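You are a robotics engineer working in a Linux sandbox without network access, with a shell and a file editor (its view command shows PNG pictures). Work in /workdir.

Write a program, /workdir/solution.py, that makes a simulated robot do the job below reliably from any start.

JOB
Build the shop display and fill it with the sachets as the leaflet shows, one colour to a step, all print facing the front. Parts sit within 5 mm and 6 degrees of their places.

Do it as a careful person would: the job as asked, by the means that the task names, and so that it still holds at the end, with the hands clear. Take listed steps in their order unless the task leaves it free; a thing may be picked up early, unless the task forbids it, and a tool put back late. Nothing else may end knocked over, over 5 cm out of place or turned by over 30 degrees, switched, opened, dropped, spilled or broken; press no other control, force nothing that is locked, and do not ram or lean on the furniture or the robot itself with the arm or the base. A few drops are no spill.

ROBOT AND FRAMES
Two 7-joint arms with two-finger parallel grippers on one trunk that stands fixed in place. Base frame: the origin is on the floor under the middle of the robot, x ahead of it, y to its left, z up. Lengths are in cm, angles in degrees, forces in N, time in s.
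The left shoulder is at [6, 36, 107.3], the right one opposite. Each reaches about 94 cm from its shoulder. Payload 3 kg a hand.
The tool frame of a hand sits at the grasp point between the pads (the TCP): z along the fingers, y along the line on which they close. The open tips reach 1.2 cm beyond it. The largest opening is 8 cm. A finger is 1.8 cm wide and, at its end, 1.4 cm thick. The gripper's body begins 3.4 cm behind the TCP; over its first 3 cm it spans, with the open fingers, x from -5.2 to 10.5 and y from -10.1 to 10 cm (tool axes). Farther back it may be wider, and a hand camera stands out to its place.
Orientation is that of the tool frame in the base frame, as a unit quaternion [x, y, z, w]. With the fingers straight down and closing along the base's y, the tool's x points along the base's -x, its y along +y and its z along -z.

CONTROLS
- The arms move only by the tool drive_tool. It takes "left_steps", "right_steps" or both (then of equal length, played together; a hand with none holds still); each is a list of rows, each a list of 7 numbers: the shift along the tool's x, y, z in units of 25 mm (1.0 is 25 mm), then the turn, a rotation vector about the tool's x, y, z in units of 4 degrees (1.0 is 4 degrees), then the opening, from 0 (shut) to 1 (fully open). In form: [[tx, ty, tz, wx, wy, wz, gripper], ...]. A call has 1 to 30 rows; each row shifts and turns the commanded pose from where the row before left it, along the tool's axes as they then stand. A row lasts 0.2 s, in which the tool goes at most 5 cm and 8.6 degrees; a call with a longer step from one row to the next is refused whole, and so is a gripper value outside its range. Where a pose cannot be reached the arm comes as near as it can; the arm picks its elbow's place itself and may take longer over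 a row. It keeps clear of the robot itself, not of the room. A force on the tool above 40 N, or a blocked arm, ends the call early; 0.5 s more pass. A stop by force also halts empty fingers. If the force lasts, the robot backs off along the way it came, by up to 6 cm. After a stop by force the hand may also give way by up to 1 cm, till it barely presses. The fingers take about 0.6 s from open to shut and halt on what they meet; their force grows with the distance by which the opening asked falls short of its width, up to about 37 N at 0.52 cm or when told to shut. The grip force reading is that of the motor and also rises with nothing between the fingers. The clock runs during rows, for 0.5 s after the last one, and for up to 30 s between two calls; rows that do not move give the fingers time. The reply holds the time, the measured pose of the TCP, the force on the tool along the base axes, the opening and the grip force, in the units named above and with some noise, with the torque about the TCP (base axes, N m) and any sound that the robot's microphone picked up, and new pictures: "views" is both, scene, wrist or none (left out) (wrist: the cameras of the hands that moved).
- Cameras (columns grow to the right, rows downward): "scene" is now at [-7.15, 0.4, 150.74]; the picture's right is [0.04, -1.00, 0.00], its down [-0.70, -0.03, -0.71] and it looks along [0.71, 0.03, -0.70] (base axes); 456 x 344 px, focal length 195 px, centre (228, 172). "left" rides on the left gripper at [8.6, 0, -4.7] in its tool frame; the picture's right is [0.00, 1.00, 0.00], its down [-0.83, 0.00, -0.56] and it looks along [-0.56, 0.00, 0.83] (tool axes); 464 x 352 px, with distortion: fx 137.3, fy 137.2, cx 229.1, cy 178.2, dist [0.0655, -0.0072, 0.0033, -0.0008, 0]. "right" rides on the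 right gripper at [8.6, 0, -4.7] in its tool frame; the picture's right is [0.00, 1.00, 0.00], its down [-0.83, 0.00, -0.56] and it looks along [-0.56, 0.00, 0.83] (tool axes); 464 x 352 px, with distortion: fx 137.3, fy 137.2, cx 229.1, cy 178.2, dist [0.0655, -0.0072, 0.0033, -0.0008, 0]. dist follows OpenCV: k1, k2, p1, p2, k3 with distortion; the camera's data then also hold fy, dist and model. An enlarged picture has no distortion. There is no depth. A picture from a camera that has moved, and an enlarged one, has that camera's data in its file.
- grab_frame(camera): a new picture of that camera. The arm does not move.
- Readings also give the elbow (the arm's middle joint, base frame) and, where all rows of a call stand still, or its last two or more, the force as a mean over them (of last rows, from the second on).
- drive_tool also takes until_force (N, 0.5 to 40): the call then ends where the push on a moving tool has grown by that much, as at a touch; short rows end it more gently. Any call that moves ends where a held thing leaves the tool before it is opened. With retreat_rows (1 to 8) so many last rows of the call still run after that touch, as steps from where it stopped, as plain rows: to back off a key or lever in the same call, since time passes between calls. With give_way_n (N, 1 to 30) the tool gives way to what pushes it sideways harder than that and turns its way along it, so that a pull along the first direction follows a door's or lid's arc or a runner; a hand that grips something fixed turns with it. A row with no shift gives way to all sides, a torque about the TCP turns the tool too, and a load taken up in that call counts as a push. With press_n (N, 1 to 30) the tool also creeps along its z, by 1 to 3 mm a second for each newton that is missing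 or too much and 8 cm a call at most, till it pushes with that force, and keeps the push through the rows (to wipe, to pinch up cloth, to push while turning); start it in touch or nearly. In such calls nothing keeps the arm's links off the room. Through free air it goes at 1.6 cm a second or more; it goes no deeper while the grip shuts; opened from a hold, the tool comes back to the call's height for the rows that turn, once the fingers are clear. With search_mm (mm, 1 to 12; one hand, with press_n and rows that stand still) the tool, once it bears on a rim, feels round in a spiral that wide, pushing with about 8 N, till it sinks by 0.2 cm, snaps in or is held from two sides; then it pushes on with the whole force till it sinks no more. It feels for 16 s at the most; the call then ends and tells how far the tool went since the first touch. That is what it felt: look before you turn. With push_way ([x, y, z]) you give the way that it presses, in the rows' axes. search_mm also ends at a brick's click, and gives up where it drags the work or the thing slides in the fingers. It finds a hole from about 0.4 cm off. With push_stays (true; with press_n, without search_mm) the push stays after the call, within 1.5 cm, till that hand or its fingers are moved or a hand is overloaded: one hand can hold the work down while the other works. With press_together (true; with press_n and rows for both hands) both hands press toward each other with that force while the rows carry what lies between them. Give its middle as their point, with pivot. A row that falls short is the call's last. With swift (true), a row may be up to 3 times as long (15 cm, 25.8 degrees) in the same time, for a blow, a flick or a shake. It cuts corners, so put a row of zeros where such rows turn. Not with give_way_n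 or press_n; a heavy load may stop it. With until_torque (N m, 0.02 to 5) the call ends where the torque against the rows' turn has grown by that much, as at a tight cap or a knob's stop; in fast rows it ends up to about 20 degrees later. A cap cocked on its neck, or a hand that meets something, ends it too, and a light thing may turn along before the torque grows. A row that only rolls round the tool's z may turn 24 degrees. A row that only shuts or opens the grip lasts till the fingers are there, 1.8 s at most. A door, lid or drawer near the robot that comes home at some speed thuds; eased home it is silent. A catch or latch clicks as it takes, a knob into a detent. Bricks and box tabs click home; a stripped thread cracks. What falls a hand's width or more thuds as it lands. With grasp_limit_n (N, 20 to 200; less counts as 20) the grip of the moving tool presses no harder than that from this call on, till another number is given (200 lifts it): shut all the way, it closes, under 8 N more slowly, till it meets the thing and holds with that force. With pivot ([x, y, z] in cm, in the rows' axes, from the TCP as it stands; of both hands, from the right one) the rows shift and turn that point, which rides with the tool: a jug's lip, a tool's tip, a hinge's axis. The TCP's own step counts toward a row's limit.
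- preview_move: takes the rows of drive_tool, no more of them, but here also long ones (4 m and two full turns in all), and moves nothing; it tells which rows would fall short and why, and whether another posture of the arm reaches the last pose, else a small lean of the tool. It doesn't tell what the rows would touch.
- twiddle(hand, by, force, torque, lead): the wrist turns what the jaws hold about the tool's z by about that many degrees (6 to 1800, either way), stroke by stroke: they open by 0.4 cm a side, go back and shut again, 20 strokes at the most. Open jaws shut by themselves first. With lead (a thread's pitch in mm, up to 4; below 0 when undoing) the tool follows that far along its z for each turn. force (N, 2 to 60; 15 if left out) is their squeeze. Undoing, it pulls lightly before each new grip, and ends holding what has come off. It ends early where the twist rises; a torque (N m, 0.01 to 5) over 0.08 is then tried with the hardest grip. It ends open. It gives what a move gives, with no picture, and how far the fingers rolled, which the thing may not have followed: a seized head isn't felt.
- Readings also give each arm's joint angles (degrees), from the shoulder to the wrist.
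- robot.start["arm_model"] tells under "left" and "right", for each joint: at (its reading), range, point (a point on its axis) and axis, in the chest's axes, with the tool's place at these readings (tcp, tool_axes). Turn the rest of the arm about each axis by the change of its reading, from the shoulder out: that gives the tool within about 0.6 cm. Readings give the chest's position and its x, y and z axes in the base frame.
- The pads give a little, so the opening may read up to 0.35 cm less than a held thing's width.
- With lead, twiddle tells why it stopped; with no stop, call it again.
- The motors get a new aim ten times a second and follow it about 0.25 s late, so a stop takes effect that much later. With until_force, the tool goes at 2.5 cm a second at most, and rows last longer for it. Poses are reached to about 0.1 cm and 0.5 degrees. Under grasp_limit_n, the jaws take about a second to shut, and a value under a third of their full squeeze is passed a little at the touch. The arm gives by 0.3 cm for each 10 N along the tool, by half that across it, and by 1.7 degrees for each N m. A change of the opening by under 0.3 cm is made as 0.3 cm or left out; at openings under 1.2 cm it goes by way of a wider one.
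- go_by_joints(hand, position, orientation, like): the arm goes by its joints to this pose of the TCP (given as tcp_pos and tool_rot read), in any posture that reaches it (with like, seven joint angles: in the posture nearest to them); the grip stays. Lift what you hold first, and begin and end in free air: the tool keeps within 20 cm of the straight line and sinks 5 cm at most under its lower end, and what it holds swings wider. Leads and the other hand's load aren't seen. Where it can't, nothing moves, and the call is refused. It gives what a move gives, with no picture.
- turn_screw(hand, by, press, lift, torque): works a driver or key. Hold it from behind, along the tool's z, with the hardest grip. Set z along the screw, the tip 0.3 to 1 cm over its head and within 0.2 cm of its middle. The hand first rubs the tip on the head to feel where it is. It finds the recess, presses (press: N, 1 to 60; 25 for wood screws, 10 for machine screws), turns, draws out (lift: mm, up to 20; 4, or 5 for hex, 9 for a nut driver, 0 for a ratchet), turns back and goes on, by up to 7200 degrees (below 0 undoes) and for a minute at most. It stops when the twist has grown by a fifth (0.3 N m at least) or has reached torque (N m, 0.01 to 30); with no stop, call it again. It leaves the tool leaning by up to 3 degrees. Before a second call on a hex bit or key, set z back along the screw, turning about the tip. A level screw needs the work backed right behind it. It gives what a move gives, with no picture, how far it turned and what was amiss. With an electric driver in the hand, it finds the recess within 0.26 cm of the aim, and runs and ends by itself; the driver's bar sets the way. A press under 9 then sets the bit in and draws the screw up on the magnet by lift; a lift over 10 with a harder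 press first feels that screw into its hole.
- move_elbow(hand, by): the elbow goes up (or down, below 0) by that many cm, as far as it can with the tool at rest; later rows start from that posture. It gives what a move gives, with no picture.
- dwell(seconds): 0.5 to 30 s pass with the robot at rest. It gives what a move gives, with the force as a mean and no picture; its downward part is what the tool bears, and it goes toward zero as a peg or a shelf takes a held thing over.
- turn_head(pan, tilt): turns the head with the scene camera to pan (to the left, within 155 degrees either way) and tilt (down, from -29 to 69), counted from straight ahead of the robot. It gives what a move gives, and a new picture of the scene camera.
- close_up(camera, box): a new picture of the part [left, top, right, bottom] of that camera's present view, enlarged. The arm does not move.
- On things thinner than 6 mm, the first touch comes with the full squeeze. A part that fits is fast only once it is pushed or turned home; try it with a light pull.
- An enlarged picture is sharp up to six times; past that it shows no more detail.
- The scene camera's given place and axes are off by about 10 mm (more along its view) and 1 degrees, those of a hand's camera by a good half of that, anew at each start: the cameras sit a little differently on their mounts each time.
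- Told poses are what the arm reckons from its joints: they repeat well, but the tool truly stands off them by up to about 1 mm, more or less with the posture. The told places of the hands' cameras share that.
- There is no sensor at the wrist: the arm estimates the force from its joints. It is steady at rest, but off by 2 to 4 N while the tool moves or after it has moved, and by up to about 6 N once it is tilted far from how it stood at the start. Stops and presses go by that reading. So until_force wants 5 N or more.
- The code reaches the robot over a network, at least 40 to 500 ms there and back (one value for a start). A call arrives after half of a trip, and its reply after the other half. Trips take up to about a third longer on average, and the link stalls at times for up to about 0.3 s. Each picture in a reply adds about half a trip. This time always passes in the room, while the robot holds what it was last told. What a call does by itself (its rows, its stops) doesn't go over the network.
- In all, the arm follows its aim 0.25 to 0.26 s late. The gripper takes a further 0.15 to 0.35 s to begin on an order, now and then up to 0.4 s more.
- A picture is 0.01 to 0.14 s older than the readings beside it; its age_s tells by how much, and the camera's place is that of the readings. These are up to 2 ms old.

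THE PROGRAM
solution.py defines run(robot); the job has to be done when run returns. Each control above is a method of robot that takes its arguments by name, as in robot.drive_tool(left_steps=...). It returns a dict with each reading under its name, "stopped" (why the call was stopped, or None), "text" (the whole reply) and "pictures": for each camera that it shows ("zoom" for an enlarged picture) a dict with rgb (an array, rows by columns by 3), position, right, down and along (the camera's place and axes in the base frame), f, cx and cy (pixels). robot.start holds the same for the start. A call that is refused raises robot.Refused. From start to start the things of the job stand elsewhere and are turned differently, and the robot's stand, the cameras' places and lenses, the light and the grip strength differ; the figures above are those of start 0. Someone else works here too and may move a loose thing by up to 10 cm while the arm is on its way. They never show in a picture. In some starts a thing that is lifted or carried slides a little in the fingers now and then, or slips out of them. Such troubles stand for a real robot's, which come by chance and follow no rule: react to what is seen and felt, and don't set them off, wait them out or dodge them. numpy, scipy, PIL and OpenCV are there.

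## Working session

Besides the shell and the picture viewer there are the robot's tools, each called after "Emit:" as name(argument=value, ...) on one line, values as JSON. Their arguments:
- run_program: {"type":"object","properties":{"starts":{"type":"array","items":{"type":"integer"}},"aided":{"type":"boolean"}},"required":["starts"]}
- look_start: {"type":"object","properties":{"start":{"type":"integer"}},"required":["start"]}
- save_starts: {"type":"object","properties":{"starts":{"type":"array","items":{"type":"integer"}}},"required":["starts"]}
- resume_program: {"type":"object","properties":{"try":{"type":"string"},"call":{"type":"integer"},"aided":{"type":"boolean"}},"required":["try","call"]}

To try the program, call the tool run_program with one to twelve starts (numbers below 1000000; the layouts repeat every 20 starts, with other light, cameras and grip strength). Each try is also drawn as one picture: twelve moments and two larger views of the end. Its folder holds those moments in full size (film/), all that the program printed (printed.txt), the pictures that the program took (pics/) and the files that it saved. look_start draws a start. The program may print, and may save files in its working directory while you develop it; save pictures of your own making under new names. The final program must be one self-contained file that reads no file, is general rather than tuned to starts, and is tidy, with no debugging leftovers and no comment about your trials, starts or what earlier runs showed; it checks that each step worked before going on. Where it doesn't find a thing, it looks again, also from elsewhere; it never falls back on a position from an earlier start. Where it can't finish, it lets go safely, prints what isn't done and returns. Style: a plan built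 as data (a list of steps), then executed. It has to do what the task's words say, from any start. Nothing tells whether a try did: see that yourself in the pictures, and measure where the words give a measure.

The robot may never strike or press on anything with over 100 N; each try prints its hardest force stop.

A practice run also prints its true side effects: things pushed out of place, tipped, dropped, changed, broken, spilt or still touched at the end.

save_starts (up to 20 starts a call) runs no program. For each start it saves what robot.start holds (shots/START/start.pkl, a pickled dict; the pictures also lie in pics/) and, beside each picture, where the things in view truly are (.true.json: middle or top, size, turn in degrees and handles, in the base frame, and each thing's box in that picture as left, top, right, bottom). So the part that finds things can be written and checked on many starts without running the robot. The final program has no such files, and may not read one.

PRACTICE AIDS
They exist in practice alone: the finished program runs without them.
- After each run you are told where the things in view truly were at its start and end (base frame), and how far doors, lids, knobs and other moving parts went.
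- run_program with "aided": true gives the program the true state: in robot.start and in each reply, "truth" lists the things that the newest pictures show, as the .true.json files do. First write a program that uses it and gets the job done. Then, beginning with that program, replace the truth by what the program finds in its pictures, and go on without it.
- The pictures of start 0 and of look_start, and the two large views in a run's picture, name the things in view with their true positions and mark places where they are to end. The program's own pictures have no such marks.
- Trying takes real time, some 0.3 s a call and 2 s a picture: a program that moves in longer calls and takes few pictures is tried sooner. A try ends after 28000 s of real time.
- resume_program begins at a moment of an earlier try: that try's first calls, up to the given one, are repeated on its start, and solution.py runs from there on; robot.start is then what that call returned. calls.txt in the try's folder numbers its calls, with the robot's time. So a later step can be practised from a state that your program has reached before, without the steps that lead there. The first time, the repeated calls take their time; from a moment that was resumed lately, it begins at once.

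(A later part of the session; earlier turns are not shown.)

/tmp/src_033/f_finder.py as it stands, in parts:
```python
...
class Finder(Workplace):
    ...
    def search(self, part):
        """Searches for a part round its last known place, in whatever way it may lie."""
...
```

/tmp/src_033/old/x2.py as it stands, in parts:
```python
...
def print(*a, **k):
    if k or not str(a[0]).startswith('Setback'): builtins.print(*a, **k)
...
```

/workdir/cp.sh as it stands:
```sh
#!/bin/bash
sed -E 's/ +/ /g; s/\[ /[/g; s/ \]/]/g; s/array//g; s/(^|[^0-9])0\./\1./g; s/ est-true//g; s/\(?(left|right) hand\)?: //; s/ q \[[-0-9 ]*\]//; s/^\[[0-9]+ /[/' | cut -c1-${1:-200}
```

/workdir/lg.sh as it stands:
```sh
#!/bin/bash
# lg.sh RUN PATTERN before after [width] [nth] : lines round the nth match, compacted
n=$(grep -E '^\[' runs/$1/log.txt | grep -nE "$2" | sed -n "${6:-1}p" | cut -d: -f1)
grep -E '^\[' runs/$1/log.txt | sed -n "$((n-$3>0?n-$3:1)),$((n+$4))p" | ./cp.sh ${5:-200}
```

```bash
cd /workdir && ./lg.sh 033_start214 TROUBLE 6 14 220 1; echo ......; ./lg.sh 033_start214 TROUBLE 12 40 220 2
```

```text
[c81 s18] mv r [68.29 -30.56 81.2] err [.02 .02 .] .1 F [.5 . .4] w 2.2
[c82 s18] mv r [68.29 -30.56 81.2] err [.03 . .01] .1 F [.5 -.1 .5] w .56
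[c83 s18] mv r [68.29 -30.56 84.4] err [.09 .01 .07] .1 F [.1 -.4 -3.1] w .48
[c83 s18] drawn side -3.1 -.08
[c84 s18] preview {'every row is in reach': ''}
[c85 s18] mv r [63.89 17.08 83.91] err [3.02 -31.62 9.55] 2.6 F [1.2 .4 -.7] w .0 STOP row 11 the held thing left the tool
[c85 s18] TROUBLE the side slipped out of the fingers
[c86 s19] preview {'every row is in reach': ''}
[c87 s19] mv l [52. 62. 104.] err [.17 .05 .1] .3 F [.9 .5 -.3] w 8.0
[c88 s19] preview {'every row is in reach': ''}
[c89 s19] mv r [52. -62. 104.] err [-.06 .03 .03] .3 F [.9 1.1 -1.7] w .0
[c90 s19] preview {'every row is in reach': ''}
[c91 s19] mv r [52.82 -23.4 104.83] err [-.1 .07 .04] .5 F [.8 -.5 -2.1] w 7.96
[c93 s19] preview {'every row is in reach': ''}
[c94 s19] mv r [62.82 -28.4 104.83] err [. .01 .] .4 F [.7 .2 -1.9] w 7.96
[c96 s19] preview {'every row is in reach': ''}
[c97 s19] mv r [69.82 -19.4 104.83] err [-.05 .08 -.1] .5 F [-.9 . -1.7] w 7.96
[c99 s19] preview {'every row is in reach': ''}
[c100 s19] mv r [69.82 -9.4 104.83] err [-.06 -.04 -.01] .5 F [1.3 .4 -1.5] w 7.96
[c102 s19] preview {'every row is in reach': ''}
[c103 s19] mv r [62.82 -.4 104.83] err [-.02 .02 .03] .5 F [1.4 .5 -1.1] w 7.96
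......
[c562 s86] watch 52 38
[c563 s86] preview {'every row is in reach': ''}
[c564 s86] mv r [63. -20.56 88.39] err [.01 .06 .1] .5 F [1.6 .6 -1.9] w 1.88
[c565 s86] follow rack [.58, .57, .57] [.05 .12 . . . -.24] 
[c565 s86] look yellow sachet True .76 19.02 <sachet [.06 -.08 .31] yaw -93.0 tilt 16>
[c565 s87] sachet grip .45 17.76 1.9 2.0 -1.18
[c566 s87] mv r [63.13 -20.44 88.4] err [.01 .03 .09] .3 F [1.6 .8 -2.5] w 1.88
[c567 s87] mv r [63.9 -20.23 83.9] err [-.03 .01 .02] .4 F [.3 .8 -1.5] w 1.88
[c568 s87] mv r [63.9 -20.23 83.9] err [-.02 .01 .03] .3 F [.6 .9 -1.4] w .08
[c569 s87] mv r [63.9 -20.23 83.9] err [-.02 .01 .03] .3 F [.3 .9 -1.5] w 1.92
[c570 s87] mv r [63.13 -20.44 88.4] err [-.07 .04 .06] .3 F [1.1 .5 -2.] w 1.92
[c571 s87] mv r [63.13 -20.44 93.4] err [-.03 .08 .08] .3 F [.7 . -1.] w 1.92
[c571 s87] TROUBLE the yellow sachet was not caught by the fingers
[c572 s88] preview {'every row is in reach': ''}
[c573 s88] mv l [52. 62. 104.] err [-.08 -.01 .09] .3 F [-.5 -.9 .3] w 8.0
[c574 s88] preview {'every row is in reach': ''}
[c575 s88] mv r [52. -62. 104.] err [.14 .06 .21] .4 F [1.3 .3 -.7] w 1.92
[c576 s88] mv r [52. -62. 104.] err [-.01 .01 -.06] .2 F [1.1 -.3 -.6] w 1.92
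[c577 s88] preview {'every row is in reach': ''}
[c578 s88] mv r [58.06 -21.58 99.62] err [.06 . .07] .3 F [.1 . -1.7] w 8.0
[c579 s88] follow rack [.91] [-.1 .11 . . . .05] 
[c580 s89] preview {'every row is in reach': ''}
[c581 s89] mv r [53.3 -25.85 106.51] err [.03 .02 .09] .1 F [1.3 .6 -.7] w 8.0
[c583 s89] preview {'every row is in reach': ''}
[c584 s89] mv r [63.3 -30.85 106.51] err [-.02 -.02 .05] .2 F [. .4 -2.5] w 8.0
[c586 s89] preview {'every row is in reach': ''}
[c587 s89] mv r [70.3 -21.85 106.51] err [.05 .03 .05] .2 F [-.1 -.6 -1.8] w 8.0
[c589 s89] preview {'every row is in reach': ''}
[c590 s89] mv r [70.3 -11.85 106.51] err [.05 -. .02] .2 F [.5 .6 -.9] w 8.0
[c592 s89] preview {'every row is in reach': ''}
[c593 s89] mv r [63.3 -2.85 106.51] err [.05 -. .03] .2 F [1.1 1. -.5] w 8.0
[c595 s89] preview {'every row is in reach': ''}
[c596 s89] mv r [53.3 -7.85 106.51] err [-.04 .01 .05] .1 F [.4 .5 -.9] w 8.0
[c598 s89] preview {'every row is in reach': ''}
[c599 s89] mv r [61.3 -16.85 106.51] err [-. -.06 -.02] .1 F [.2 1.2 -1.5] w 8.0
[c600 s89] follow rack [.83] [.06 -.06 . . . .04] 
[c600 s89] review [.8, .84, .83, .96, .94]
[c600 s90] sachet grip .45 17.76 1.9 2.0 -1.18
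[c600 s90] watch 52 38
[c601 s90] preview {'every row is in reach': ''}
[c602 s90] mv l [44.15 25.82 98.42] err [.03 -.07 -.12] .3 F [.1 .4 .7] w 8.0
[c603 s90] preview {'every row is in reach': ''}
[c604 s90] mv r [63.38 -20.38 88.43] err [.02 -.05 .03] .4 F [.8 .5 -1.9] w 1.84
[c605 s90] follow rack [.56, .56, .56] [.04 -.03 . . . -.07] 
[c605 s90] look yellow sachet True .89 17.8 <sachet [.05 -.05 .33] yaw -92.0 tilt 15>
[c605 s91] sachet grip .45 17.76 1.9 2.0 -1.18
[c606 s91] mv r [63.52 -20.42 88.44] err [-.03 .03 -.01] .3 F [.5 .3 -2.3] w 1.84
[c607 s91] mv r [63.9 -20.21 83.9] err [-.03 -.01 -.05] .3 F [.5 1. -2.1] w 1.84
[c608 s91] mv r [63.9 -20.21 83.9] err [-.03 -.02 -.03] .3 F [.5 .9 -2.2] w .12
[c609 s91] mv r [63.83 -19.36 86.57] err [-. .01 -.06] .3 F [.8 .4 -2.4] w .12
[c609 s91] drawn yellow sachet -.2 .0
[c610 s91] preview {'every row is in reach': ''}
[c611 s91] mv r [58.05 1.62 91.86] err [-.01 -.08 .01] .3 F [1.4 .5 .1] w .08
```

```bash
cd /workdir && grep -E "drawn .*sachet" -B2 runs/033_start214/log.txt | grep -E '^\[' | ./cp.sh 150 | grep -v preview | head -40; grep -E "stand |\] review" runs/033_start214/log.txt | ./cp.sh 200;  ./lg.sh 033_start214 TROUBLE 6 3 220 3; grep -E "\] search" runs/033_start214/log.txt | ./cp.sh
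```

```text
[c427 s61] mv r [60.55 -11.31 83.67] err [. .06 .03] .3 F [1.4 .6 -2.2] w .12
[c428 s61] mv r [60.48 -10.56 86.37] err [-.04 .03 .04] .4 F [1.8 1.6 -1.4] w .12
[c428 s61] drawn green sachet .8 .0
[c448 s65] mv r [67.5 -20.61 83.53] err [-. -.11 .] .2 F [.5 .8 -1.] w .16
[c449 s65] mv r [67.43 -19.9 86.23] err [-.04 -.05 .04] .2 F [2.2 -.2 -1.8] w .16
[c449 s65] drawn green sachet -.8 .0
[c501 s73] mv r [64.15 -11.45 83.85] err [-. .05 .] .3 F [.3 .3 -1.9] w .12
[c502 s73] mv r [64.09 -10.56 86.5] err [-.03 .1 .03] .3 F [.5 -.4 -2.3] w .12
[c502 s73] drawn red sachet -.4 .0
[c522 s77] mv r [70.29 -20.99 83.72] err [.03 .04 -.05] .4 F [1. .7 -1.] w .12
[c523 s77] mv r [70.01 -20.21 86.39] err [.03 .03 .02] .4 F [.3 .7 -2.9] w .12
[c523 s77] drawn red sachet -1.9 .0
[c547 s83] mv r [56.91 -12.18 82.59] err [-.06 -.01 .07] .3 F [1.5 -.9 -.9] w .12
[c548 s83] mv r [56.82 -12.17 85.39] err [-.01 -.03 .05] .3 F [.8 -.7 -1.3] w .12
[c548 s83] drawn yellow sachet -.4 .0
[c608 s91] mv r [63.9 -20.21 83.9] err [-.03 -.02 -.03] .3 F [.5 .9 -2.2] w .12
[c609 s91] mv r [63.83 -19.36 86.57] err [-. .01 -.06] .3 F [.8 .4 -2.4] w .12
[c609 s91] drawn yellow sachet -.2 .0
[c155 s22] review [.93, .32, .27, .3, .33, .34, .88, .3, .34, .33]
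[c155 s23] stand orange sachet 113.25 .86 [-. -1.16 1.38 -17.55 -6.53 -.84] <sachet [-3.57 -.17 .21] yaw -93.0 tilt 17>
[c155 s23] stand green sachet 199.72 .91 [.06 -.92 1.17 -15.66 -6.55 -.99] <sachet [.14 -.09 .05] yaw -93.0 tilt 17>
[c155 s23] stand blue sachet 166.15 .87 [-.06 -.66 1.08 -14.74 -6.18 -.35] <sachet [-. -.01 -.01] yaw -93.0 tilt 17>
[c155 s23] stand red sachet 195.39 .87 [-.27 -1.28 1.38 -18.51 -5. -2.21] <sachet [-.03 -.19 .2] yaw -93.0 tilt 17>
[c155 s23] stand yellow sachet 175.89 .89 [-.11 -.51 1.42 -17.65 -6.02 -.74] <sachet [-.03 .1 .16] yaw -93.0 tilt 19>
[c155 s23] stand green sachet 171.14 .89 [-.06 -.65 1.51 -19.37 -6.24 -1.63] <sachet [.02 .02 .09] yaw -94.0 tilt 21>
[c155 s23] stand blue sachet 265.5 .95 [-.06 -.96 1.24 -16.04 -6.06 -1.] <sachet [.06 -.19 .12] yaw -93.0 tilt 17>
[c155 s23] stand red sachet 242.74 .94 [-.04 -.95 1.28 -16.18 -6.18 -.91] <sachet [.01 -.06 .16] yaw -93.0 tilt 17>
[c221 s30] review [.92, .75, .88, .86, .91, .86, .97, .6, .94, .94]
[c221 s31] stand green sachet 204.0 .91 [.01 -.45 1.01 -14.76 -5.89 -.81] <sachet [.1 -.09 -.08] yaw -93.0 tilt 16>
[c600 s89] review [.8, .84, .83, .96, .94]
[c607 s91] mv r [63.9 -20.21 83.9] err [-.03 -.01 -.05] .3 F [.5 1. -2.1] w 1.84
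[c608 s91] mv r [63.9 -20.21 83.9] err [-.03 -.02 -.03] .3 F [.5 .9 -2.2] w .12
[c609 s91] mv r [63.83 -19.36 86.57] err [-. .01 -.06] .3 F [.8 .4 -2.4] w .12
[c609 s91] drawn yellow sachet -.2 .0
[c610 s91] preview {'every row is in reach': ''}
[c611 s91] mv r [58.05 1.62 91.86] err [-.01 -.08 .01] .3 F [1.4 .5 .1] w .08
[c611 s91] TROUBLE the yellow sachet slipped out of the fingers
[c612 s92] preview {'every row is in reach': ''}
[c613 s92] mv l [52. 62. 104.] err [.03 .03 .01] .3 F [-.5 -.3 .] w 8.0
[c614 s92] preview {'every row is in reach': ''}
[c110 s19] search side 40.79 .34 [70.45 -16.2 83.26 119.81 -127.48 18.79] <side [11.15 8.01 -1.48] yaw -94.0 tilt 25>
[c131 s20] search side 524.5 .81 [59.79 -28.22 72.89 -25.31 .21 -4.35] <side [.02 .01 .18] yaw -94.0 tilt 25>
[c636 s92] search yellow sachet 46.32 .68 [60.02 -17.76 74.63 -71.81 -67.88 -69.39] <sachet [.19 8.14 -4.14] yaw -93.0 tilt 16>
```

```bash
cd /workdir && cat src/c_robot.py src/e_bench.py
```

```text
# ---------------------------------------------------------------------------- the robot

DOWN = turn(y=180)  # fingers down, closing along y, the camera on the near side
OPEN = 8.0
TIP = 1.25


class Trouble(Exception):
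    """A step did not work out and has to be tried anew."""


class Lost(Trouble):
    """A part is no longer where it was thought to be."""

    def __init__(self, part, how):
        super().__init__(f"the {part} {how}")
        self.part = part


def hand_boxes(opening, margin=0.0):
    half = opening / 2
    boxes = [box(2.3, 10.1, (-5.5, -3.4), "robot"), box(3.15, 10.4, (-12.0, -5.5), "robot"),
             box((-5.2, -2.5), 2.6, (-10.5, -4.8), "robot"), box((3.0, 7.5), 0.8, (-10.5, -6.2), "robot"),
             box((7.2, 10.8), 1.6, (-7.5, -3.8), "robot"), box(5.0, 5.0, (-27.0, -10.5), "robot")]
    for side in (1, -1):
        boxes += [box(0.9, (side * half, side * (half + 1.45)), (-0.9, TIP), "robot"),
                  box(1.0, (side * (half + 0.6), side * (half + 2.0)), (-2.1, -0.9), "robot"),
                  box(1.05, (side * (half + 0.6), side * (half + 2.6)), (-3.4, -2.1), "robot")]
    return [(limits + [[-margin], [margin]], colour) for limits, colour in boxes]


def hand_at(pose, opening, margin=0.0):
    """The hand as a thing; with a margin, as what it may hide from a camera."""
    return Thing("obstacle", pose, boxes=hand_boxes(opening, margin))


def fingertips(pose, opening):
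    """The sharp edges of the rubber pads, as the hand's own camera sees them."""
    half = opening / 2
    tips = Thing("fingertips", pose, boxes=[
        box(0.86, (side * (half + inner), side * (half + outer)), (back, 1.06), colour) for side in (1, -1)
        for inner, outer, back, colour in ((0.25, 1.0, -0.5, "pad"), (1.0, 1.4, -1.5, "robot"))])
    keep = (np.abs(np.abs(tips.points[:, 1]) - half - 0.7) < 0.35) & (tips.points[:, 2] > -0.55)
    tips.points, tips.axes = np.repeat(tips.points[keep], 3, axis=0), np.repeat(tips.axes[keep], 3)
    return tips


def limb(start, end, radius):
    along = unit(end - start)
    pose = frame_at(start, unit(np.cross(along, (0.01, 0.02, 1))), along)
    return Thing("obstacle", pose, boxes=[box(radius, radius, (-radius, np.linalg.norm(end - start)), "robot")])


def lean_of(pose):
    """The angle of a tool's fingers from straight down."""
    return np.degrees(np.arccos(np.clip(-pose[2, 2], -1, 1)))


class Arm:
    """One arm: its readings, its commanded pose, and moves given as poses in the base frame."""

    def __init__(self, robot, name):
        self.robot, self.name = robot, name
        self.side = 1 if name == "left" else -1
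        start = robot.start
        self.shoulder = np.add(start["chest position"], start["arm_model"][name]["point"][0])
        self.partner = self.held = self.in_hand = None
        self.read(start)
        self.aim, self.opening = self.pose, OPEN
        picture = start["pictures"][name]
        self.camera = inverse(self.pose) @ Shot(picture, name, {}, []).told

    def read(self, reply):
        pose = shift(*reply[f"{self.name}_tcp_pos"])
        pose[:3, :3] = Rotation.from_quat(reply[f"{self.name}_tool_rot"]).as_matrix()
        self.stands_at(pose)
        self.width = reply[f"{self.name}_width"]
        self.force = np.array(reply[f"{self.name}_wrist_force"])
        self.joints = np.array(reply[f"{self.name}_joint angles"])
        self.elbow = np.array(reply[f"{self.name}_elbow"])

    def stands_at(self, pose):
        self.pose = pose
        if self.held:
            self.held.pose = pose @ self.in_hand

    def outline(self):
        wrist = carry(self.pose, (0, 0, -20.7))
        return [hand_at(self.pose, self.width, 0.25), limb(self.shoulder, self.elbow, 8), limb(self.elbow, wrist, 8)]

    def bearing(self, pose):
        x, y, _ = carry(pose, (0, 0, -20.7)) - self.shoulder
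        return np.degrees(np.arctan2(y, x))

    def split(self, pose):
        """A tool pose as its lean and its yaw, the yaw counted the way the last joint can go."""
        upright = pose @ DOWN
        middle = self.bearing(pose) - 45 * self.side
        yaw = (yaw_of(upright) - middle + 180) % 360 - 180 + middle
        return turn_of(upright @ turn(z=-yaw)), yaw

    def stretch(self, pose):
        """The distance from the shoulder to the wrist that a tool pose takes; 71.9 is the most."""
        x, y, z = carry(inverse(pose), self.shoulder)
        return np.hypot(np.hypot(x, y) - 8.8, z + 20.7)

    def strain(self, pose):
        """How near a tool pose is to the limits of the arm; from 1 on it is taken as out of reach."""
        bearing, lean = self.bearing(pose), lean_of(pose)
        twist = abs(self.split(pose)[1] - bearing + 45 * self.side)
        inward = -(turn(z=-bearing) @ pose)[0, 2]
        return max(abs(self.stretch(pose) - 47.5) / 23, (twist + 0.5 * lean) / 155, lean / 105, inward / 0.85)

    def drawn_in(self, pose, stretch=68.0):
        """The nearest pose with the same orientation that the arm reaches with ease."""
        while self.stretch(pose) > stretch:
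            pose = shift(*carry(turn(z=self.bearing(pose)), (-0.5, 0, 0))) @ pose
        while self.stretch(pose) < 24:
            pose = shift(0.5) @ pose
        return pose

    def viewing(self, target, yaw, slant, distance, lean=0.0):
        """The tool pose at which the hand's camera sees a point from a distance, slanting from straight above."""
        eye = carry(shift(*target) @ turn(z=yaw) @ turn(y=-slant), (0, 0, distance))
        tool = turn(z=yaw) @ turn(y=-lean) @ DOWN
        return shift(*eye - (tool @ self.camera)[:3, 3]) @ tool

    def between(self, start, end, step, angle=8.0):
        """Poses from start (left out) to end, at most a step and an angle apart."""
        (lean0, yaw0), (lean1, yaw1) = self.split(start), self.split(end)
        way = end[:3, 3] - start[:3, 3]
        turning = abs(yaw1 - yaw0) + np.linalg.norm(lean1 - lean0)
        count = int(np.ceil(max(np.linalg.norm(way) / step, turning / angle, 1)))
        return [shift(*start[:3, 3] + part * way) @ turn(*lean0 + part * (lean1 - lean0))
                @ turn(z=yaw0 + part * (yaw1 - yaw0)) @ DOWN for part in np.arange(1, count + 1) / count]

    def path(self, poses, step, angle=8.0):
        return [pose for start, end in zip([self.aim] + poses, poses) for pose in self.between(start, end, step, angle)]

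    def rows(self, poses):
        moves = [inverse(start) @ end for start, end in zip([self.aim] + poses, poses)]
        return [[*map(float, move[:3, 3] / 2.5), *map(float, turn_of(move) / 4), float(self.opening / OPEN)]
                for move in moves]

    def can_follow(self, poses):
        reply = self.robot.preview_move(**{f"{self.name}_steps": self.rows(self.path(poses, 20, 30))[:30]})
        dlog("preview", {k: v for k, v in reply.items() if k not in ("text", "truth", "pictures", "stopped")})  #D
        return not reply.get(f"{self.name} hand would fall short")

    def move(self, *poses, step=3.0, angle=8.0, **options):
        """Drives through poses in straight lines. Returns whether nothing stopped the tool."""
        path = self.path(list(poses), step, angle)
        for first in range(0, len(path), 30):
            stage = path[first:first + 30]
            reply = self.robot.drive_tool(**{f"{self.name}_steps": self.rows(stage)}, **options)
            self.read(reply)
            dmove(self, stage[-1], reply, options)  #D
            ended = reply["stopped"] or any("out of reach" in key for key in reply)
            self.aim = self.pose if ended else stage[-1]
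            for arm in (self, self.partner):
                if arm.held and (reply[f"{arm.name}_width"] < 0.1 or "left the tool" in (reply["stopped"] or "")):
                    part, arm.held = arm.held, None
                    arm.read(reply)
                    raise Lost(part, "slipped out of the fingers")
            if ended:
                return not reply["stopped"]
        return True

    def glide(self, *poses, step=3.0):
        """Moves through free air, and makes sure that the tool has arrived."""
        for _ in range(3):
            if not self.move(*poses, poses[-1], step=step):
                raise Trouble(f"the {self.name} hand met something on its way")
            distance, angle = gap(self.pose, self.aim)
            if distance < 0.25 and angle < 1.0:
                self.aim = shift(*0.3 * (self.pose[:3, 3] - self.aim[:3, 3])) @ self.aim
                return
            self.aim, poses = self.pose, poses[-1:]
            if distance > 2:
                break
        if distance > 0.6 or angle > 2.5:
            raise Trouble(f"the {self.name} hand does not reach its place")

    def set_opening(self, opening, **options):
        self.opening = opening
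        self.move(self.aim, self.aim, **options)

    def wound_up(self):
        """Whether the elbow has strayed far from its place over the line from shoulder to wrist."""
        return abs(self.joints[0] + self.side * self.bearing(self.pose)) > 70 or abs(self.joints[2]) > 65

    def swing_to(self, pose):
        """Goes to a pose in free air by the joints, and ends with the elbow up."""
        facing = -self.side * self.bearing(pose)
        orientation = Rotation.from_matrix(pose[:3, :3]).as_quat().tolist()
        self.read(self.robot.go_by_joints(hand=self.name, position=pose[:3, 3].tolist(), orientation=orientation,
                                          like=[facing, 0, 0, 125, 0, 55, facing]))
        self.aim = self.pose
        dlog("unwound", self.name, self.joints)  #D


class Cameras:
    """Takes enlarged pictures of given places, and keeps what is known of the cameras' mounts."""

    def __init__(self, robot, arms):
        self.robot, self.arms = robot, arms
        self.mounts = {name: np.eye(4) for name in ("scene", "left", "right")}
        self.lenses = dict(robot.start["pictures"])

    def turn_head(self, pan, tilt):
        self.lenses["scene"] = self.robot.turn_head(pan=pan, tilt=tilt)["pictures"]["scene"]

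    def shoot(self, camera, points, margin=2.0):
        """A picture that holds the points with a margin round them, as far as the camera sees them."""
        lens, arm = self.lenses[camera], self.arms.get(camera)
        pose = arm.pose @ arm.camera if arm else Shot(lens, camera, self.mounts, []).pose
        points = (np.reshape(points, (-1, 1, 3)) + margin * np.r_[np.eye(3), -np.eye(3)]).reshape(-1, 3)
        local = carry(inverse(pose), points)
        local = np.clip(local / np.maximum(local[:, 2:], 0.5), (-1.4, -1.1, 1), (1.4, 1.1, 1))
        matrix = np.array([[lens["f"], 0, lens["cx"]], [0, lens.get("fy", lens["f"]), lens["cy"]], [0, 0, 1]])
        distortion = np.array(lens.get("dist", np.zeros(5)))
        pixels = cv2.projectPoints(local, np.zeros(3), np.zeros(3), matrix, distortion)[0][:, 0]
        full = np.array(lens["rgb"].shape[1::-1])
        half = full * np.clip((np.ptp(pixels, axis=0) / full).max(), 1 / 6, 0.8) / 2
        middle = np.clip((pixels.min(0) + pixels.max(0)) / 2, half, full - half)
        picture = self.robot.close_up(camera=camera, box=[int(v) for v in np.r_[middle - half, middle + half]])
        shot = Shot(picture["pictures"]["zoom"], camera, self.mounts, [])
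        if arm:
            arm.stands_at(shot.told @ inverse(arm.camera))
        shot.robot_parts = [part for each in self.arms.values() for part in each.outline()]
        dshot(shot, picture)  #D
        return shot


# ---------------------------------------------------------------------------- the workplace


class Workplace:
    """What is known of the things on the table, and how the hands get about among them."""

    def __init__(self, robot):
        self.robot = robot
        self.arms = self.left, self.right = Arm(robot, "left"), Arm(robot, "right")
        self.left.partner, self.right.partner = self.right, self.left
        self.cameras = Cameras(robot, {arm.name: arm for arm in self.arms})
        self.carriers = self.base, self.rack, self.tray = [Thing(kind) for kind in CARRIERS]
        self.header = Thing("header")
        self.sides = [Thing("side") for _ in RACK_SIDES]
        self.rails = [Thing("rail") for _ in STEPS]
        self.sachets = [Thing("sachet", colour="kraft") for _ in RACK]
        self.tags = [Thing("tag", colour=colour) for colour in ("white", "black")]
        self.parts = self.sides + self.rails + self.sachets + [self.header] + self.tags
        self.scene = self.carriers + self.parts
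        places = zip(self.sides + self.sachets + [self.header], RACK_SIDES + RACK + [RACK_HEADER])
        self.holders = {part: (self.rack, shift(x, y, FLOOR)) for part, (x, y) in places}
        self.holders.update({tag: (self.tray, shift(x, y, FLOOR)) for tag, (x, y) in zip(self.tags, TRAY_TAGS)})
        self.seats = dict(self.holders)  # the parts that sit in a slot: their carrier and place on it
        self.built = {}  # the part at each place of the display
        self.lost = {}  # the last known pose of each part that has to be searched for
        self.unread = set()  # the loose parts of which it is not known where their print is
        self.shaken = False  # whether the sachets in the rack may have had a knock
        self.rack_home = None  # where the rack stood, if it has been slid
        self.keep_out = []
        djob(self)  #D

    def group(self, carrier):
        """A carrier with the parts that sit in it."""
        return [carrier] + [part for part, (where, _) in self.seats.items() if where is carrier]

    def in_rack(self):
        """The sachets that stand in the rack, from the front."""
        return [sachet for sachet in self.sachets if sachet in self.group(self.rack)]

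    def leaned(self, sachet, lean):
        """The pose of a sachet in the rack if it leans so far toward the front."""
        holder = self.holders[sachet][1]
        return self.rack.pose @ holder @ leaning(lean) @ inverse(holder) @ self.seats[sachet][1]

    def goal(self, place):
        """The pose that a part is to have, going by where the parts that carry it stand."""
        kind, *where = place
        if kind == "side":
            return self.base.pose @ shift(SIDE_X, where[0] * SIDE_Y, FLOOR)
        if kind == "tag":
            return self.base.pose @ shift(TAG_X, where[0] * TAG_Y, FLOOR)
        on_base = inverse(self.base.pose)
        if kind == "sachet":
            x, y, _ = carry(on_base @ self.built["rail", where[0]].pose, (0, 0, 2.8))
            return self.base.pose @ shift(x, y + where[1] * POCKET_Y, 2 * FLOOR + STEPS[where[0]][1])
        x, z = STEPS[where[0]] if kind == "rail" else (HEADER_X, HEADER_Z)
        mouths = [carry(on_base @ self.built["side", s].pose, (x - SIDE_X, 0, z + MOUTHS[kind][0])) for s in (1, -1)]
        x, y, _ = np.mean(mouths, axis=0)
        return self.base.pose @ shift(x, y, FLOOR + z)

    def path_room(self, arm, poses, opening=None):
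        """The least clearance of the hand and its load over some tool poses."""
        other = arm.partner
        others = [t for t in self.scene if t is not arm.held] + self.keep_out + other.outline()[:1]
        hand = hand_at(arm.pose, max(arm.width, arm.opening) if opening is None else opening)
        least = np.inf
        for pose in poses:
            hand.pose = pose
            least = min(least, room(hand, others))
            if arm.held:
                arm.held.pose = pose @ arm.in_hand
                least = min(least, room(arm.held, others))
            if least < 0:
                break
        arm.stands_at(arm.pose)
        return least

    def jaw_room(self, part, pose, opening):
        """How far all other parts are from being between the fingers."""
        jaws = Thing("obstacle", pose, boxes=[box(0.9, opening / 2, (-3.4, TIP), "robot")])
        return room(jaws, [other for other in self.parts if other is not part])

    def route(self, arm, target, then=()):
        """The lowest free way to a target that the arm can follow: up, straight across or round the front, and down."""
        lowest, detours = max(arm.aim[2, 3], target[2, 3]), [0, 4, 8, 12]
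        for cost, detour in itertools.product(np.arange(0, 48, 1.5), tuple(detours)):
            height = lowest + cost - 1.5 * detour
            if detour not in detours or height < lowest:
                continue
            over = [arm.drawn_in(shift(z=height - pose[2, 3]) @ pose, 71.3) for pose in (arm.aim, target)]
            if detour:
                over[1:1] = [shift(min(over[0][0, 3], over[1][0, 3]) - detour - pose[0, 3]) @ pose for pose in over]
            across = over[:1] + [pose for pair in zip(over, over[1:]) for pose in arm.between(*pair, 2.0, 10.0)]
            ends = [self.path_room(arm, [pose]) for pose in (over[0], over[-1])]
            if min(ends) > 0.4 and self.path_room(arm, across[1:-1]) > min(1.5, 2 * min(ends)):
                if arm.can_follow([*over, target, *then]):
                    return [*over, target]
                detours.remove(detour)
        return None

    def travel(self, arm, target):
        route = self.route(arm, target)
        if not route and not arm.partner.held:
            self.park(arm.partner)
            route = self.route(arm, target)
        if not route:
            raise Trouble(f"the {arm.name} hand finds no way")
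        arm.glide(*route, step=2.5 if arm.held else 3.0)

    def hover(self, arm, target):
        """Goes to a pose in free air, or as near to it as reach and room allow."""
        other = arm.partner
        if not other.held and clearance(hand_at(arm.drawn_in(target), OPEN), hand_at(other.pose, OPEN)) < 2:
            self.park(other)
        for rise in range(30):
            pose = arm.drawn_in(shift(z=rise) @ target)
            if self.path_room(arm, [pose]) > 2:
                break
        if gap(arm.pose, pose)[0] > 1.5 or gap(arm.pose, pose)[1] > 5:
            self.travel(arm, pose)

    def park(self, arm):
        """Takes a hand aside, and its arm back to an easy posture."""
        place = shift(52, 62 * arm.side, 104) @ DOWN
        if gap(arm.pose, place)[0] > 1.5:
            route = self.route(arm, place)
            if route:
                arm.glide(*route)
            else:
                arm.move(shift(-5, 0, max(TABLE + 40 - arm.aim[2, 3], 0)) @ arm.aim, until_force=15)
        if arm.wound_up() or gap(arm.pose, place)[0] > 1.5:
            arm.swing_to(place)

    def view(self, arm, *aspect):
        arm.opening = OPEN
        self.hover(arm, arm.viewing(*aspect))

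    def watch(self, arm, busy):
        """Sets a free hand's camera beside the display, well clear of the other hand at work in a given pose."""
        for yaw, distance in ((52, 38), (55, 42), (60, 46), (68, 50), (75, 56)):
            aspect = carry(self.base.pose, (0, 0, 9)), -yaw * arm.side, 60, distance, 20
            hand = hand_at(arm.viewing(*aspect), OPEN)
            if all(clearance(hand, hand_at(shift(z=z) @ busy, OPEN)) > 5 for z in (0, 8)):
                break
        dlog("watch", yaw, distance)  #D
        self.view(arm, *aspect)
```

```bash
cd /workdir && cat src/a_model.py src/h_plan.py src/dev.py
```

```text
"""Builds the stepped shop display from its leaflet and fills it with the sachets.

Every thing is modelled as a few coloured boxes. The model is fitted to the edges in the
pictures before each grip, before each insertion and after each release.
Lengths are in cm, angles in degrees, poses are 4 x 4 matrices in the robot's base frame.
"""
import itertools

import cv2
import numpy as np
from numpy.linalg import inv as inverse
from scipy.ndimage import gaussian_filter1d, maximum_filter1d
from scipy.optimize import linear_sum_assignment
from scipy.spatial import KDTree
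from scipy.spatial.transform import Rotation

# ---------------------------------------------------------------------------- poses


def shift(x=0.0, y=0.0, z=0.0):
    pose = np.eye(4)
    pose[:3, 3] = x, y, z
    return pose


def turn(x=0.0, y=0.0, z=0.0):
    """A turn given as a rotation vector in degrees."""
    pose = np.eye(4)
    pose[:3, :3] = cv2.Rodrigues(np.radians([x, y, z]))[0]
    return pose


def carry(pose, points):
    return np.asarray(points, float) @ pose[:3, :3].T + pose[:3, 3]


def turn_of(pose):
    return Rotation.from_matrix(pose[:3, :3]).as_rotvec(degrees=True)


def yaw_of(pose):
    return np.degrees(np.arctan2(pose[1, 0] - pose[0, 1], pose[0, 0] + pose[1, 1]))


def gap(a, b, point=(0, 0, 0)):
    """Distance (at a point of the frame) and angle between two poses."""
    return (np.linalg.norm(carry(a, point) - carry(b, point)),
            np.linalg.norm(turn_of(inverse(a) @ b)))


def unit(vectors):
    return vectors / (np.linalg.norm(vectors, axis=-1, keepdims=True) + 1e-9)


def frame_at(point, y_axis, z_axis):
    pose = shift(*point)
    pose[:3, :3] = np.c_[np.cross(y_axis, z_axis), y_axis, z_axis]
    return pose


def leaning(angle):
    """A plate leaning toward the front in its slot."""
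    return shift(z=1) @ turn(y=-angle) @ shift(z=-1)


# ---------------------------------------------------------------------------- the kit

TABLE = 72.0
FLOOR = 0.6  # a tray's top and the bottom of every slot, over the table
COLOURS = {
    "table": (135, 138, 133), "wood": (124, 88, 61), "tray": (68, 54, 45), "slot": (40, 27, 18),
    "ply": (162, 135, 91), "kraft": (203, 158, 98), "banner": (48, 105, 66),
    "green": (60, 150, 65), "red": (210, 48, 60), "yellow": (245, 215, 50),
    "blue": (48, 88, 195), "orange": (255, 135, 40), "white": (250, 250, 245),
    "black": (58, 60, 68), "pad": (12, 12, 12), "robot": (140, 140, 140),
}
CARRIERS = ("base", "rack", "tray")
STEPS = [(-5.87 + 3.0 * k, 2.0 + 1.6 * k) for k in range(5)]  # notch in the display: x, height
SIDE_X, SIDE_Y = 1.5, 9.8
POCKET_Y = 4.7
TAG_X, TAG_Y = -10.1, 5.0
HEADER_X, HEADER_Z = 9.0, 7.4
TONGUE = 2.0  # the header's foot hangs this far under its shoulders, between the sides
RACK = [(3.6 * row, side * POCKET_Y) for row in range(-2, 3) for side in (1, -1)]
RACK_SIDES = [(1.3, -13.6), (1.3, -18.0)]
RACK_HEADER = (15.3, -1.3)
TRAY_TAGS = [(-12.17, 5.5), (-12.17, -5.5)]
STEP_COLOURS = ("green", "red", "yellow", "blue", "orange")  # from the front, as on the leaflet
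MOUTHS = {  # how far over its place a part meets each rim that it has to pass
    "side": (1.4,), "rail": (1.8,), "sachet": (2.2,), "header": (5.4, 3.4, 2.0), "tag": (1.4,),
}
FLAT = np.array([1, 1, 0, 0, 0, 2.5])  # the play of a thing that slides on the table
SEATED = {  # the play of a part in its slot
    "side": (0.06, 0.02, 0.02, 1.5, 0.05, 0.1), "rail": (0.04, 0.1, 0.03, 0.1, 0.8, 0.15),
    "sachet": (0.03, 0.08, 0.02, 0.1, 2.5, 0.2), "header": (0.03, 0.15, 0.02, 0.05, 1.5, 0.1),
    "tag": (0.04, 0.07, 0.02, 0.1, 2.0, 0.2),
}


def box(x, y, z, colour):
    """A box from three ranges; a single number stands for a range of plus and minus that."""
    ranges = [(-r, r) if np.isscalar(r) else sorted(r) for r in (x, y, z)]
    return np.array(ranges, float).T, colour


def around(middle, half=0.0005):
    """A range; by default only as thick as a print."""
    return middle - half, middle + half


def side_boxes():
    outline = []
    for x, height in STEPS:
        x -= SIDE_X
        outline += [(x - 0.54, height + 1.8), (x + 0.54, height), (x + 1.47, height + 1.8)]
    x = HEADER_X - SIDE_X
    outline += [(x - 0.25, 12.8), (x + 0.25, HEADER_Z + TONGUE), (9.0, 12.8)]
    starts = [-9.0] + [end for end, _ in outline]
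    return [box((start, end), 0.3, (0, top), "ply") for start, (end, top) in zip(starts, outline)]


def boxes_of(kind, colour):
    """The boxes of a thing; its frame is at the middle of its foot, with the front toward -x."""
    both = (1, -1)
    if kind == "base":
        return ([box(11.75, 11.8, (0, 2), "wood")]
                + [box(around(SIDE_X, 9.08), around(s * SIDE_Y, 0.4), around(2), "slot") for s in both]
                + [box(around(TAG_X, 0.27), around(s * TAG_Y, 3.58), around(2), "slot") for s in both])
    if kind == "rack":
        return ([box((-9.08, 19.75), (-19.7, 10.1), (0, FLOOR), "tray")]
                + [box(around(x, 1.08), 9.35, (FLOOR, 2.6), "tray") for x, _ in RACK[::2]]
                + [box(around(x, 9.45), around(y, 0.9), (FLOOR, 2.0), "tray") for x, y in RACK_SIDES]
                + [box(around(RACK_HEADER[0], 0.8), around(RACK_HEADER[1], 10.6), (FLOOR, 2.6), "tray")])
    if kind == "tray":
        return ([box(14.5, 12.5, (0, FLOOR), "tray")]
                + [box(around(x, 0.7), around(y, 3.97), (FLOOR, 1.8), "tray") for x, y in TRAY_TAGS])
    if kind == "side":
        return side_boxes()
    if kind == "rail":
        return ([box(1.1, 9.4, (0, 2.8), "wood"), box(0.49, 10.7, (0, 2.8), "wood")]
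                + [box(0.27, around(s * POCKET_Y, 4.22), around(2.8), "slot") for s in both])
    if kind == "sachet":
        return [box(0.05, 4.1, (0, 10.42), "kraft"), box(around(-0.05), 4.1, (7.82, 10.14), colour)]
    if kind == "header":
        return [box(0.2, 9.38, (0, TONGUE), "kraft"), box(0.2, 10.7, (TONGUE, 18), "kraft"),
                box(around(-0.2), 10.25, (12.5, 17.5), "banner")]
    return [box(0.2, 3.5, (0, 4.2), colour)]


class Thing:
    """A rigid thing made of boxes, with sample points along the edges of these."""

    def __init__(self, kind, pose=None, colour=None, boxes=None):
        self.kind, self.pose = kind, pose
        self.dress(colour, boxes)

    def dress(self, colour, boxes=None):
        boxes = boxes or boxes_of(self.kind, colour)
        self.colour = colour
        self.boxes = np.array([limits for limits, _ in boxes])
        self.colours = np.array([COLOURS[name] for _, name in boxes], float)
        self.low, self.high = self.boxes[:, 0].min(0), self.boxes[:, 1].max(0)
        self.middle = (self.low + self.high) / 2
        self.radius = np.linalg.norm(self.high - self.low) / 2
        self.corners = np.array([c for limits in self.boxes for c in itertools.product(*limits.T)])
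        if self.kind != "obstacle":
            self.points, self.axes = self.edge_samples()

    def edge_samples(self):
        samples = []
        for limits, axis in itertools.product(self.boxes, range(3)):
            size = limits[1] - limits[0]
            if size[axis] < 0.35:
                continue
            count = int(np.clip(3.2 * np.sqrt(size[axis]), 2, 16))
            places = [limits[:, k] if size[k] > 0.02 else [limits[:, k].mean()] for k in range(3)]
            places[axis] = limits[0, axis] + size[axis] * (np.arange(count) + 0.75) / (count + 0.5)
            samples += [(*point, axis) for point in itertools.product(*places)]
        samples = np.unique(np.round(samples, 3), axis=0)
        return samples[:, :3], samples[:, 3].astype(int)

    @property
    def centre(self):
        return carry(self.pose, self.middle)

    def flips(self):
        """The half turns about its middle that leave a part's outline as it is, after no turn at all."""
        turns = [(0, 0, 0)] + ([] if self.kind == "side" else list(180 * np.eye(3)))
        return [shift(*self.middle) @ turn(*each) @ shift(*-self.middle) for each in turns]

    def __str__(self):
        return f"{self.colour} {self.kind}" if self.colour else self.kind


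def outline(*things):
    return np.concatenate([carry(t.pose, list(itertools.product(*zip(t.low, t.high)))) for t in things])


def clearance(a, b):
    """How far apart two things are at least; below 0 they overlap."""
    apart = np.linalg.norm(a.centre - b.centre) - a.radius - b.radius
    if apart > 3:
        return apart
    first, second = a.pose[:3, :3].T, b.pose[:3, :3].T
    crossed = np.cross(first[:, None], second[None]).reshape(9, 3)
    axes = np.r_[first, second, unit(crossed[np.linalg.norm(crossed, axis=1) > 0.01])]
    middles = [carry(t.pose, t.boxes.mean(1)) @ axes.T for t in (a, b)]
    halves = [(t.boxes[:, 1] - t.boxes[:, 0]) / 2 @ np.abs(axes @ t.pose[:3, :3]).T for t in (a, b)]
    return (np.abs(middles[0][:, None] - middles[1]) - halves[0][:, None] - halves[1]).max(2).min()


def room(thing, others):
    """The least clearance of a thing from the table and from other things."""
    over_table = carry(thing.pose, thing.corners)[:, 2].min() - TABLE
    return min([over_table] + [clearance(thing, o) for o in others if o is not thing and o.pose is not None])


# ---------------------------------------------------------------------------- the plan

HANDS = {1: "left", -1: "right"}
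PLAN = [
    ("find the base, the rack and the tray", Builder.survey, ()),
    ("calibrate the left camera", Builder.calibrate, ("left",)),
    ("calibrate the head camera", Builder.calibrate_head, ()),
    ("find the rails and the tags", Builder.read_tray, ()),
    ("calibrate the right camera", Builder.calibrate, ("right",)),
    ("tell the sachets' colours", Builder.read_rack, ()),
    ("draw the base within reach", Builder.draw_base_near, ()),
    *[(f"set in the {HANDS[side]} side", Builder.install, (("side", side),)) for side in HANDS],
    *[(f"set in rail {step + 1}", Builder.install, (("rail", step),)) for step in range(len(STEPS))],
    *[each for step, colour in enumerate(STEP_COLOURS) for each in (
        (f"set in the left {colour} sachet", Builder.install, (("sachet", step, 1), colour)),
        (f"set in the right {colour} sachet", Builder.install, (("sachet", step, -1), colour)),
        (f"rest the {colour} sachets forward", Builder.straighten, (step, (0.4, -0.3), (-0.62, -0.3))))],
    ("draw the header within reach", Builder.draw_rack_near, ()),
    ("set in the header", Builder.install, (("header",),)),
    ("slide the rack back", Builder.slide_rack_back, ()),
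    ("set in the price tag", Builder.install, (("tag", 1), "black")),
    ("set in the steeping tag", Builder.install, (("tag", -1), "white")),
    *[(f"straighten the {colour} sachets", Builder.straighten, (step, (0.25,), (-0.5, 1.2)))
      for step, colour in enumerate(STEP_COLOURS)],
    ("check the display", Builder.check_display, ()),
    ("take the hands clear", Builder.clear_hands, ()),
]


def run(robot):
    builder = Builder(robot)
    for number, (_, action, arguments) in enumerate(PLAN):
        if dskip(number): continue  #D
        if not builder.carry_out(action, arguments):
            builder.lost.clear()
            builder.carry_out(Builder.give_up, ())
            print("Not done:", PLAN[number][0]); return  #D
            print("Not done:", "; ".join(name for name, _, _ in PLAN[number:]))
            return
    print("The display is built and filled.")
import pickle,time,sys
import glob
for _f in sorted(glob.glob('/workdir/src/[a-y]_*.py')): exec(compile(open(_f).read(),_f,'exec'))
np.set_printoptions(precision=2,suppress=True,linewidth=160)
def draw(shot,things,scene,k=2):
    im=cv2.resize(shot.rgb[...,::-1].copy(),None,fx=k,fy=k,interpolation=cv2.INTER_CUBIC)
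    for e in scanned_edges([shot],[t for t in things if t.pose is not None],scene,.3):
        w=.8+.07*e.scale; o,s=e.nearest(np.zeros(len(e)),w)
        for p,a,oo,ss,ww in zip(e.pixels,e.along,o,s,w):
            c=(0,255,0) if abs(oo)<1.3*ww and ss>.3 else (255,0,255)
            q=(p+.5)*k-.5
            cv2.line(im,tuple(((q-a*2.5)*16).astype(int)),tuple(((q+a*2.5)*16).astype(int)),c,1,cv2.LINE_AA,4)
    return im
def sheet(ims,cols,name='/workdir/pics/m.png'):
    h=max(i.shape[0] for i in ims);w=max(i.shape[1] for i in ims)
    M=np.zeros((h*((len(ims)+cols-1)//cols),w*cols,3),'u1')
    for n,i in enumerate(ims): M[n//cols*h:n//cols*h+i.shape[0],n%cols*w:n%cols*w+i.shape[1]]=i
    cv2.imwrite(name,M)
def ps(T): return np.r_[T[:3,3],turn_of(T)]
def faces(shots,thing,scene,extra=()):
    """least-squares offset of each box face"""
    rows={};A=[];b=[];W=[]
    for th in (thing,*extra):
      for e in scanned_edges(shots,[th],scene,.6):
        o,s=e.nearest(np.zeros(len(e)),.2*e.scale); J=e.slope(th.pose)[:,:3]; L=carry(inverse(th.pose),e.points)
        for i in range(len(e)):
            if s[i]<.4: continue
            A.append({rows.setdefault((k,round(L[i,k],2)),len(rows)):J[i,k]/e.scale[i] for k in range(3) if k!=e.axes[i]}); b.append(o[i]/e.scale[i]); W.append(e.weight[i])
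    M=np.zeros((len(A),len(rows)))
    for i,a in enumerate(A):
        for j,v in a.items(): M[i,j]=v
    b=np.array(b);x=np.zeros(len(rows))
    for c in (.3,.2,.1,.07,.05,.05):
        w=np.array(W)/(1+((b-M@x)/c)**2); x=np.linalg.solve(M.T@(w[:,None]*M)+.5*np.eye(len(x)),M.T@(w*b))
    n=(w[:,None]*M**2).sum(0)
    print(thing,' '.join(f"{'xyz'[k]}{v:g}:{x[j]:+.2f}" for (k,v),j in sorted(rows.items()) if n[j]>1.5))
def fingers(tool,w):
    return [Thing('obstacle',tool,boxes=[box(1.3,(s*(w/2-.3),s*(w/2+1.7)),(-1.5,1.5),'robot') for s in (1,-1)]+[box(1.4,(s*(w/2),s*(w/2+3)),(-4,-1),'robot') for s in (1,-1)]+[box(3.2,10.2,(-12,-3.3),'robot')])]
def load(run):
    run=run if '/' in run else glob.glob(f'/workdir/runs/{run}')[0]
    return pickle.load(open(run+'/dbg.pkl','rb'))
def snap(D,k):
    s=D['snaps'][k]; mounts=dict(s['mounts']); shots=[]
    scene=[Thing(kind,pose,col) for kind,col,pose in s['things']]
    for n,slack in s['shots']:
        d=D['shots'][n]; sh=Shot(dict(d['pic'],rgb=cv2.imdecode(d['jpg'],1)),d['camera'],mounts,[Thing('obstacle',p,boxes=[(b,'robot') for b in bs]) for p,bs in d['robot']]); sh.slack=slack; shots.append(sh)
    return shots,scene
def dlog(*a): print(*[round(x,2) if isinstance(x,float) else x for x in a])
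def djob(j): pass
def dsnap(*a,**k): pass
def dtruth(p): return ''
class Mock:
    Refused=KeyError
    def __init__(s,start): s.start=start
    def preview_move(s,**k): return {}
def restore(D,k):
    """a Builder on a mock robot, in the state of snap k"""
    s=D['snaps'][k]; j=Builder(Mock(D.get('start') or pickle.load(open('/workdir/shots/0/start.pkl','rb')))); sc=j.scene
    for t,(kind,colour,pose) in zip(sc,s['things']): t.dress(colour); t.pose=pose
    j.seats={sc[p]:(sc[c],T) for p,(c,T) in s['seats'].items()}; j.built={k:sc[p] for k,p in s['built'].items()}
    j.lost={sc[p]:T for p,T in s.get('lost',{}).items()}; j.cameras.mounts.update(s['mounts'])
    j.keep_out=[Thing('obstacle',p,boxes=[(b,'white') for b in bs]) for p,bs in s.get('keep',[])]
    for a in j.arms:
        a.pose,a.width,h,a.in_hand,a.opening=s['arms'][a.name]; a.held=None if h is None else sc[h]; a.aim=a.pose
    return j
def rectify(shot,pose,o,u,v,w,h,ppc):
    """picture of the plane through o spanned by u (right), v (down) in the frame pose; ticks each cm"""
    U,V=np.meshgrid((np.arange(int(w*ppc))+.5)/ppc,(np.arange(int(h*ppc))+.5)/ppc)
    P=np.array(o,float)+U[...,None]*np.array(u,float)+V[...,None]*np.array(v,float)
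    im=shot.read(shot.project(carry(pose,P))[0],shot.rgb)[...,::-1].copy()
    for k in range(int(w)+1): im[:6,min(int(k*ppc),im.shape[1]-1)]=(0,255,0)
    for k in range(int(h)+1): im[min(int(k*ppc),im.shape[0]-1),:6]=(0,255,0)
    return im
```

```bash
cd /workdir && cat > widths.py <<'E'
import re,glob,collections
for f in sorted(glob.glob('runs/0[23]*/log.txt')):
    c=collections.Counter()
    for l in open(f):
        m=re.search(r' mv ([lr]) .* w (-?[\d.]+)',l)
        if m and float(m[2])<0.3: c[float(m[2])]+=1
    if sum(c.values())>20: print(f[5:-8],dict(sorted(c.items())))
E
python3 widths.py
```

```text
020_start37 {0.17: 60}
020_start43 {0.17: 61}
020_start49 {0.0: 2, 0.14: 12, 0.16: 34, 0.18: 14}
020_start56 {0.11: 12, 0.15: 48}
021_start42 {0.12: 4, 0.15: 56}
021_start63 {0.11: 4, 0.13: 32, 0.14: 24}
022_start42 {0.12: 4, 0.15: 56}
022_start61 {0.13: 12, 0.15: 48}
024_start16 {0.0: 2, 0.12: 15, 0.15: 46, 0.18: 9}
024_start5 {0.0: 2, 0.14: 56, 0.17: 16}
024_start6 {0.14: 53, 0.17: 44}
024_start7 {0.0: 8, 0.14: 5, 0.16: 31, 0.17: 1}
025_start16 {0.15: 12, 0.18: 9}
026_start1 {0.17: 28}
026_start16 {0.15: 13, 0.18: 15}
026_start3 {0.1: 5, 0.13: 22, 0.16: 1}
026_start5 {0.0: 4, 0.14: 28}
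028_start102 {0.0: 1, 0.13: 6, 0.16: 64}
028_start107 {0.0: 10, 0.17: 35, 0.2: 6, 0.28: 12}
028_start108 {0.0: 5, 0.17: 70}
028_start111 {0.18: 70}
032_start107 {0.14: 25, 0.17: 45}
033_start200 {0.16: 70}
033_start205 {0.0: 2, 0.14: 70}
033_start206 {0.15: 63, 0.19: 7}
033_start210 {0.12: 5, 0.14: 65}
033_start213 {0.1: 7, 0.14: 52, 0.17: 21}
033_start214 {0.0: 2, 0.08: 3, 0.12: 30, 0.16: 7}
033_start217 {0.15: 70}
033_start218 {0.13: 10, 0.16: 60}
```

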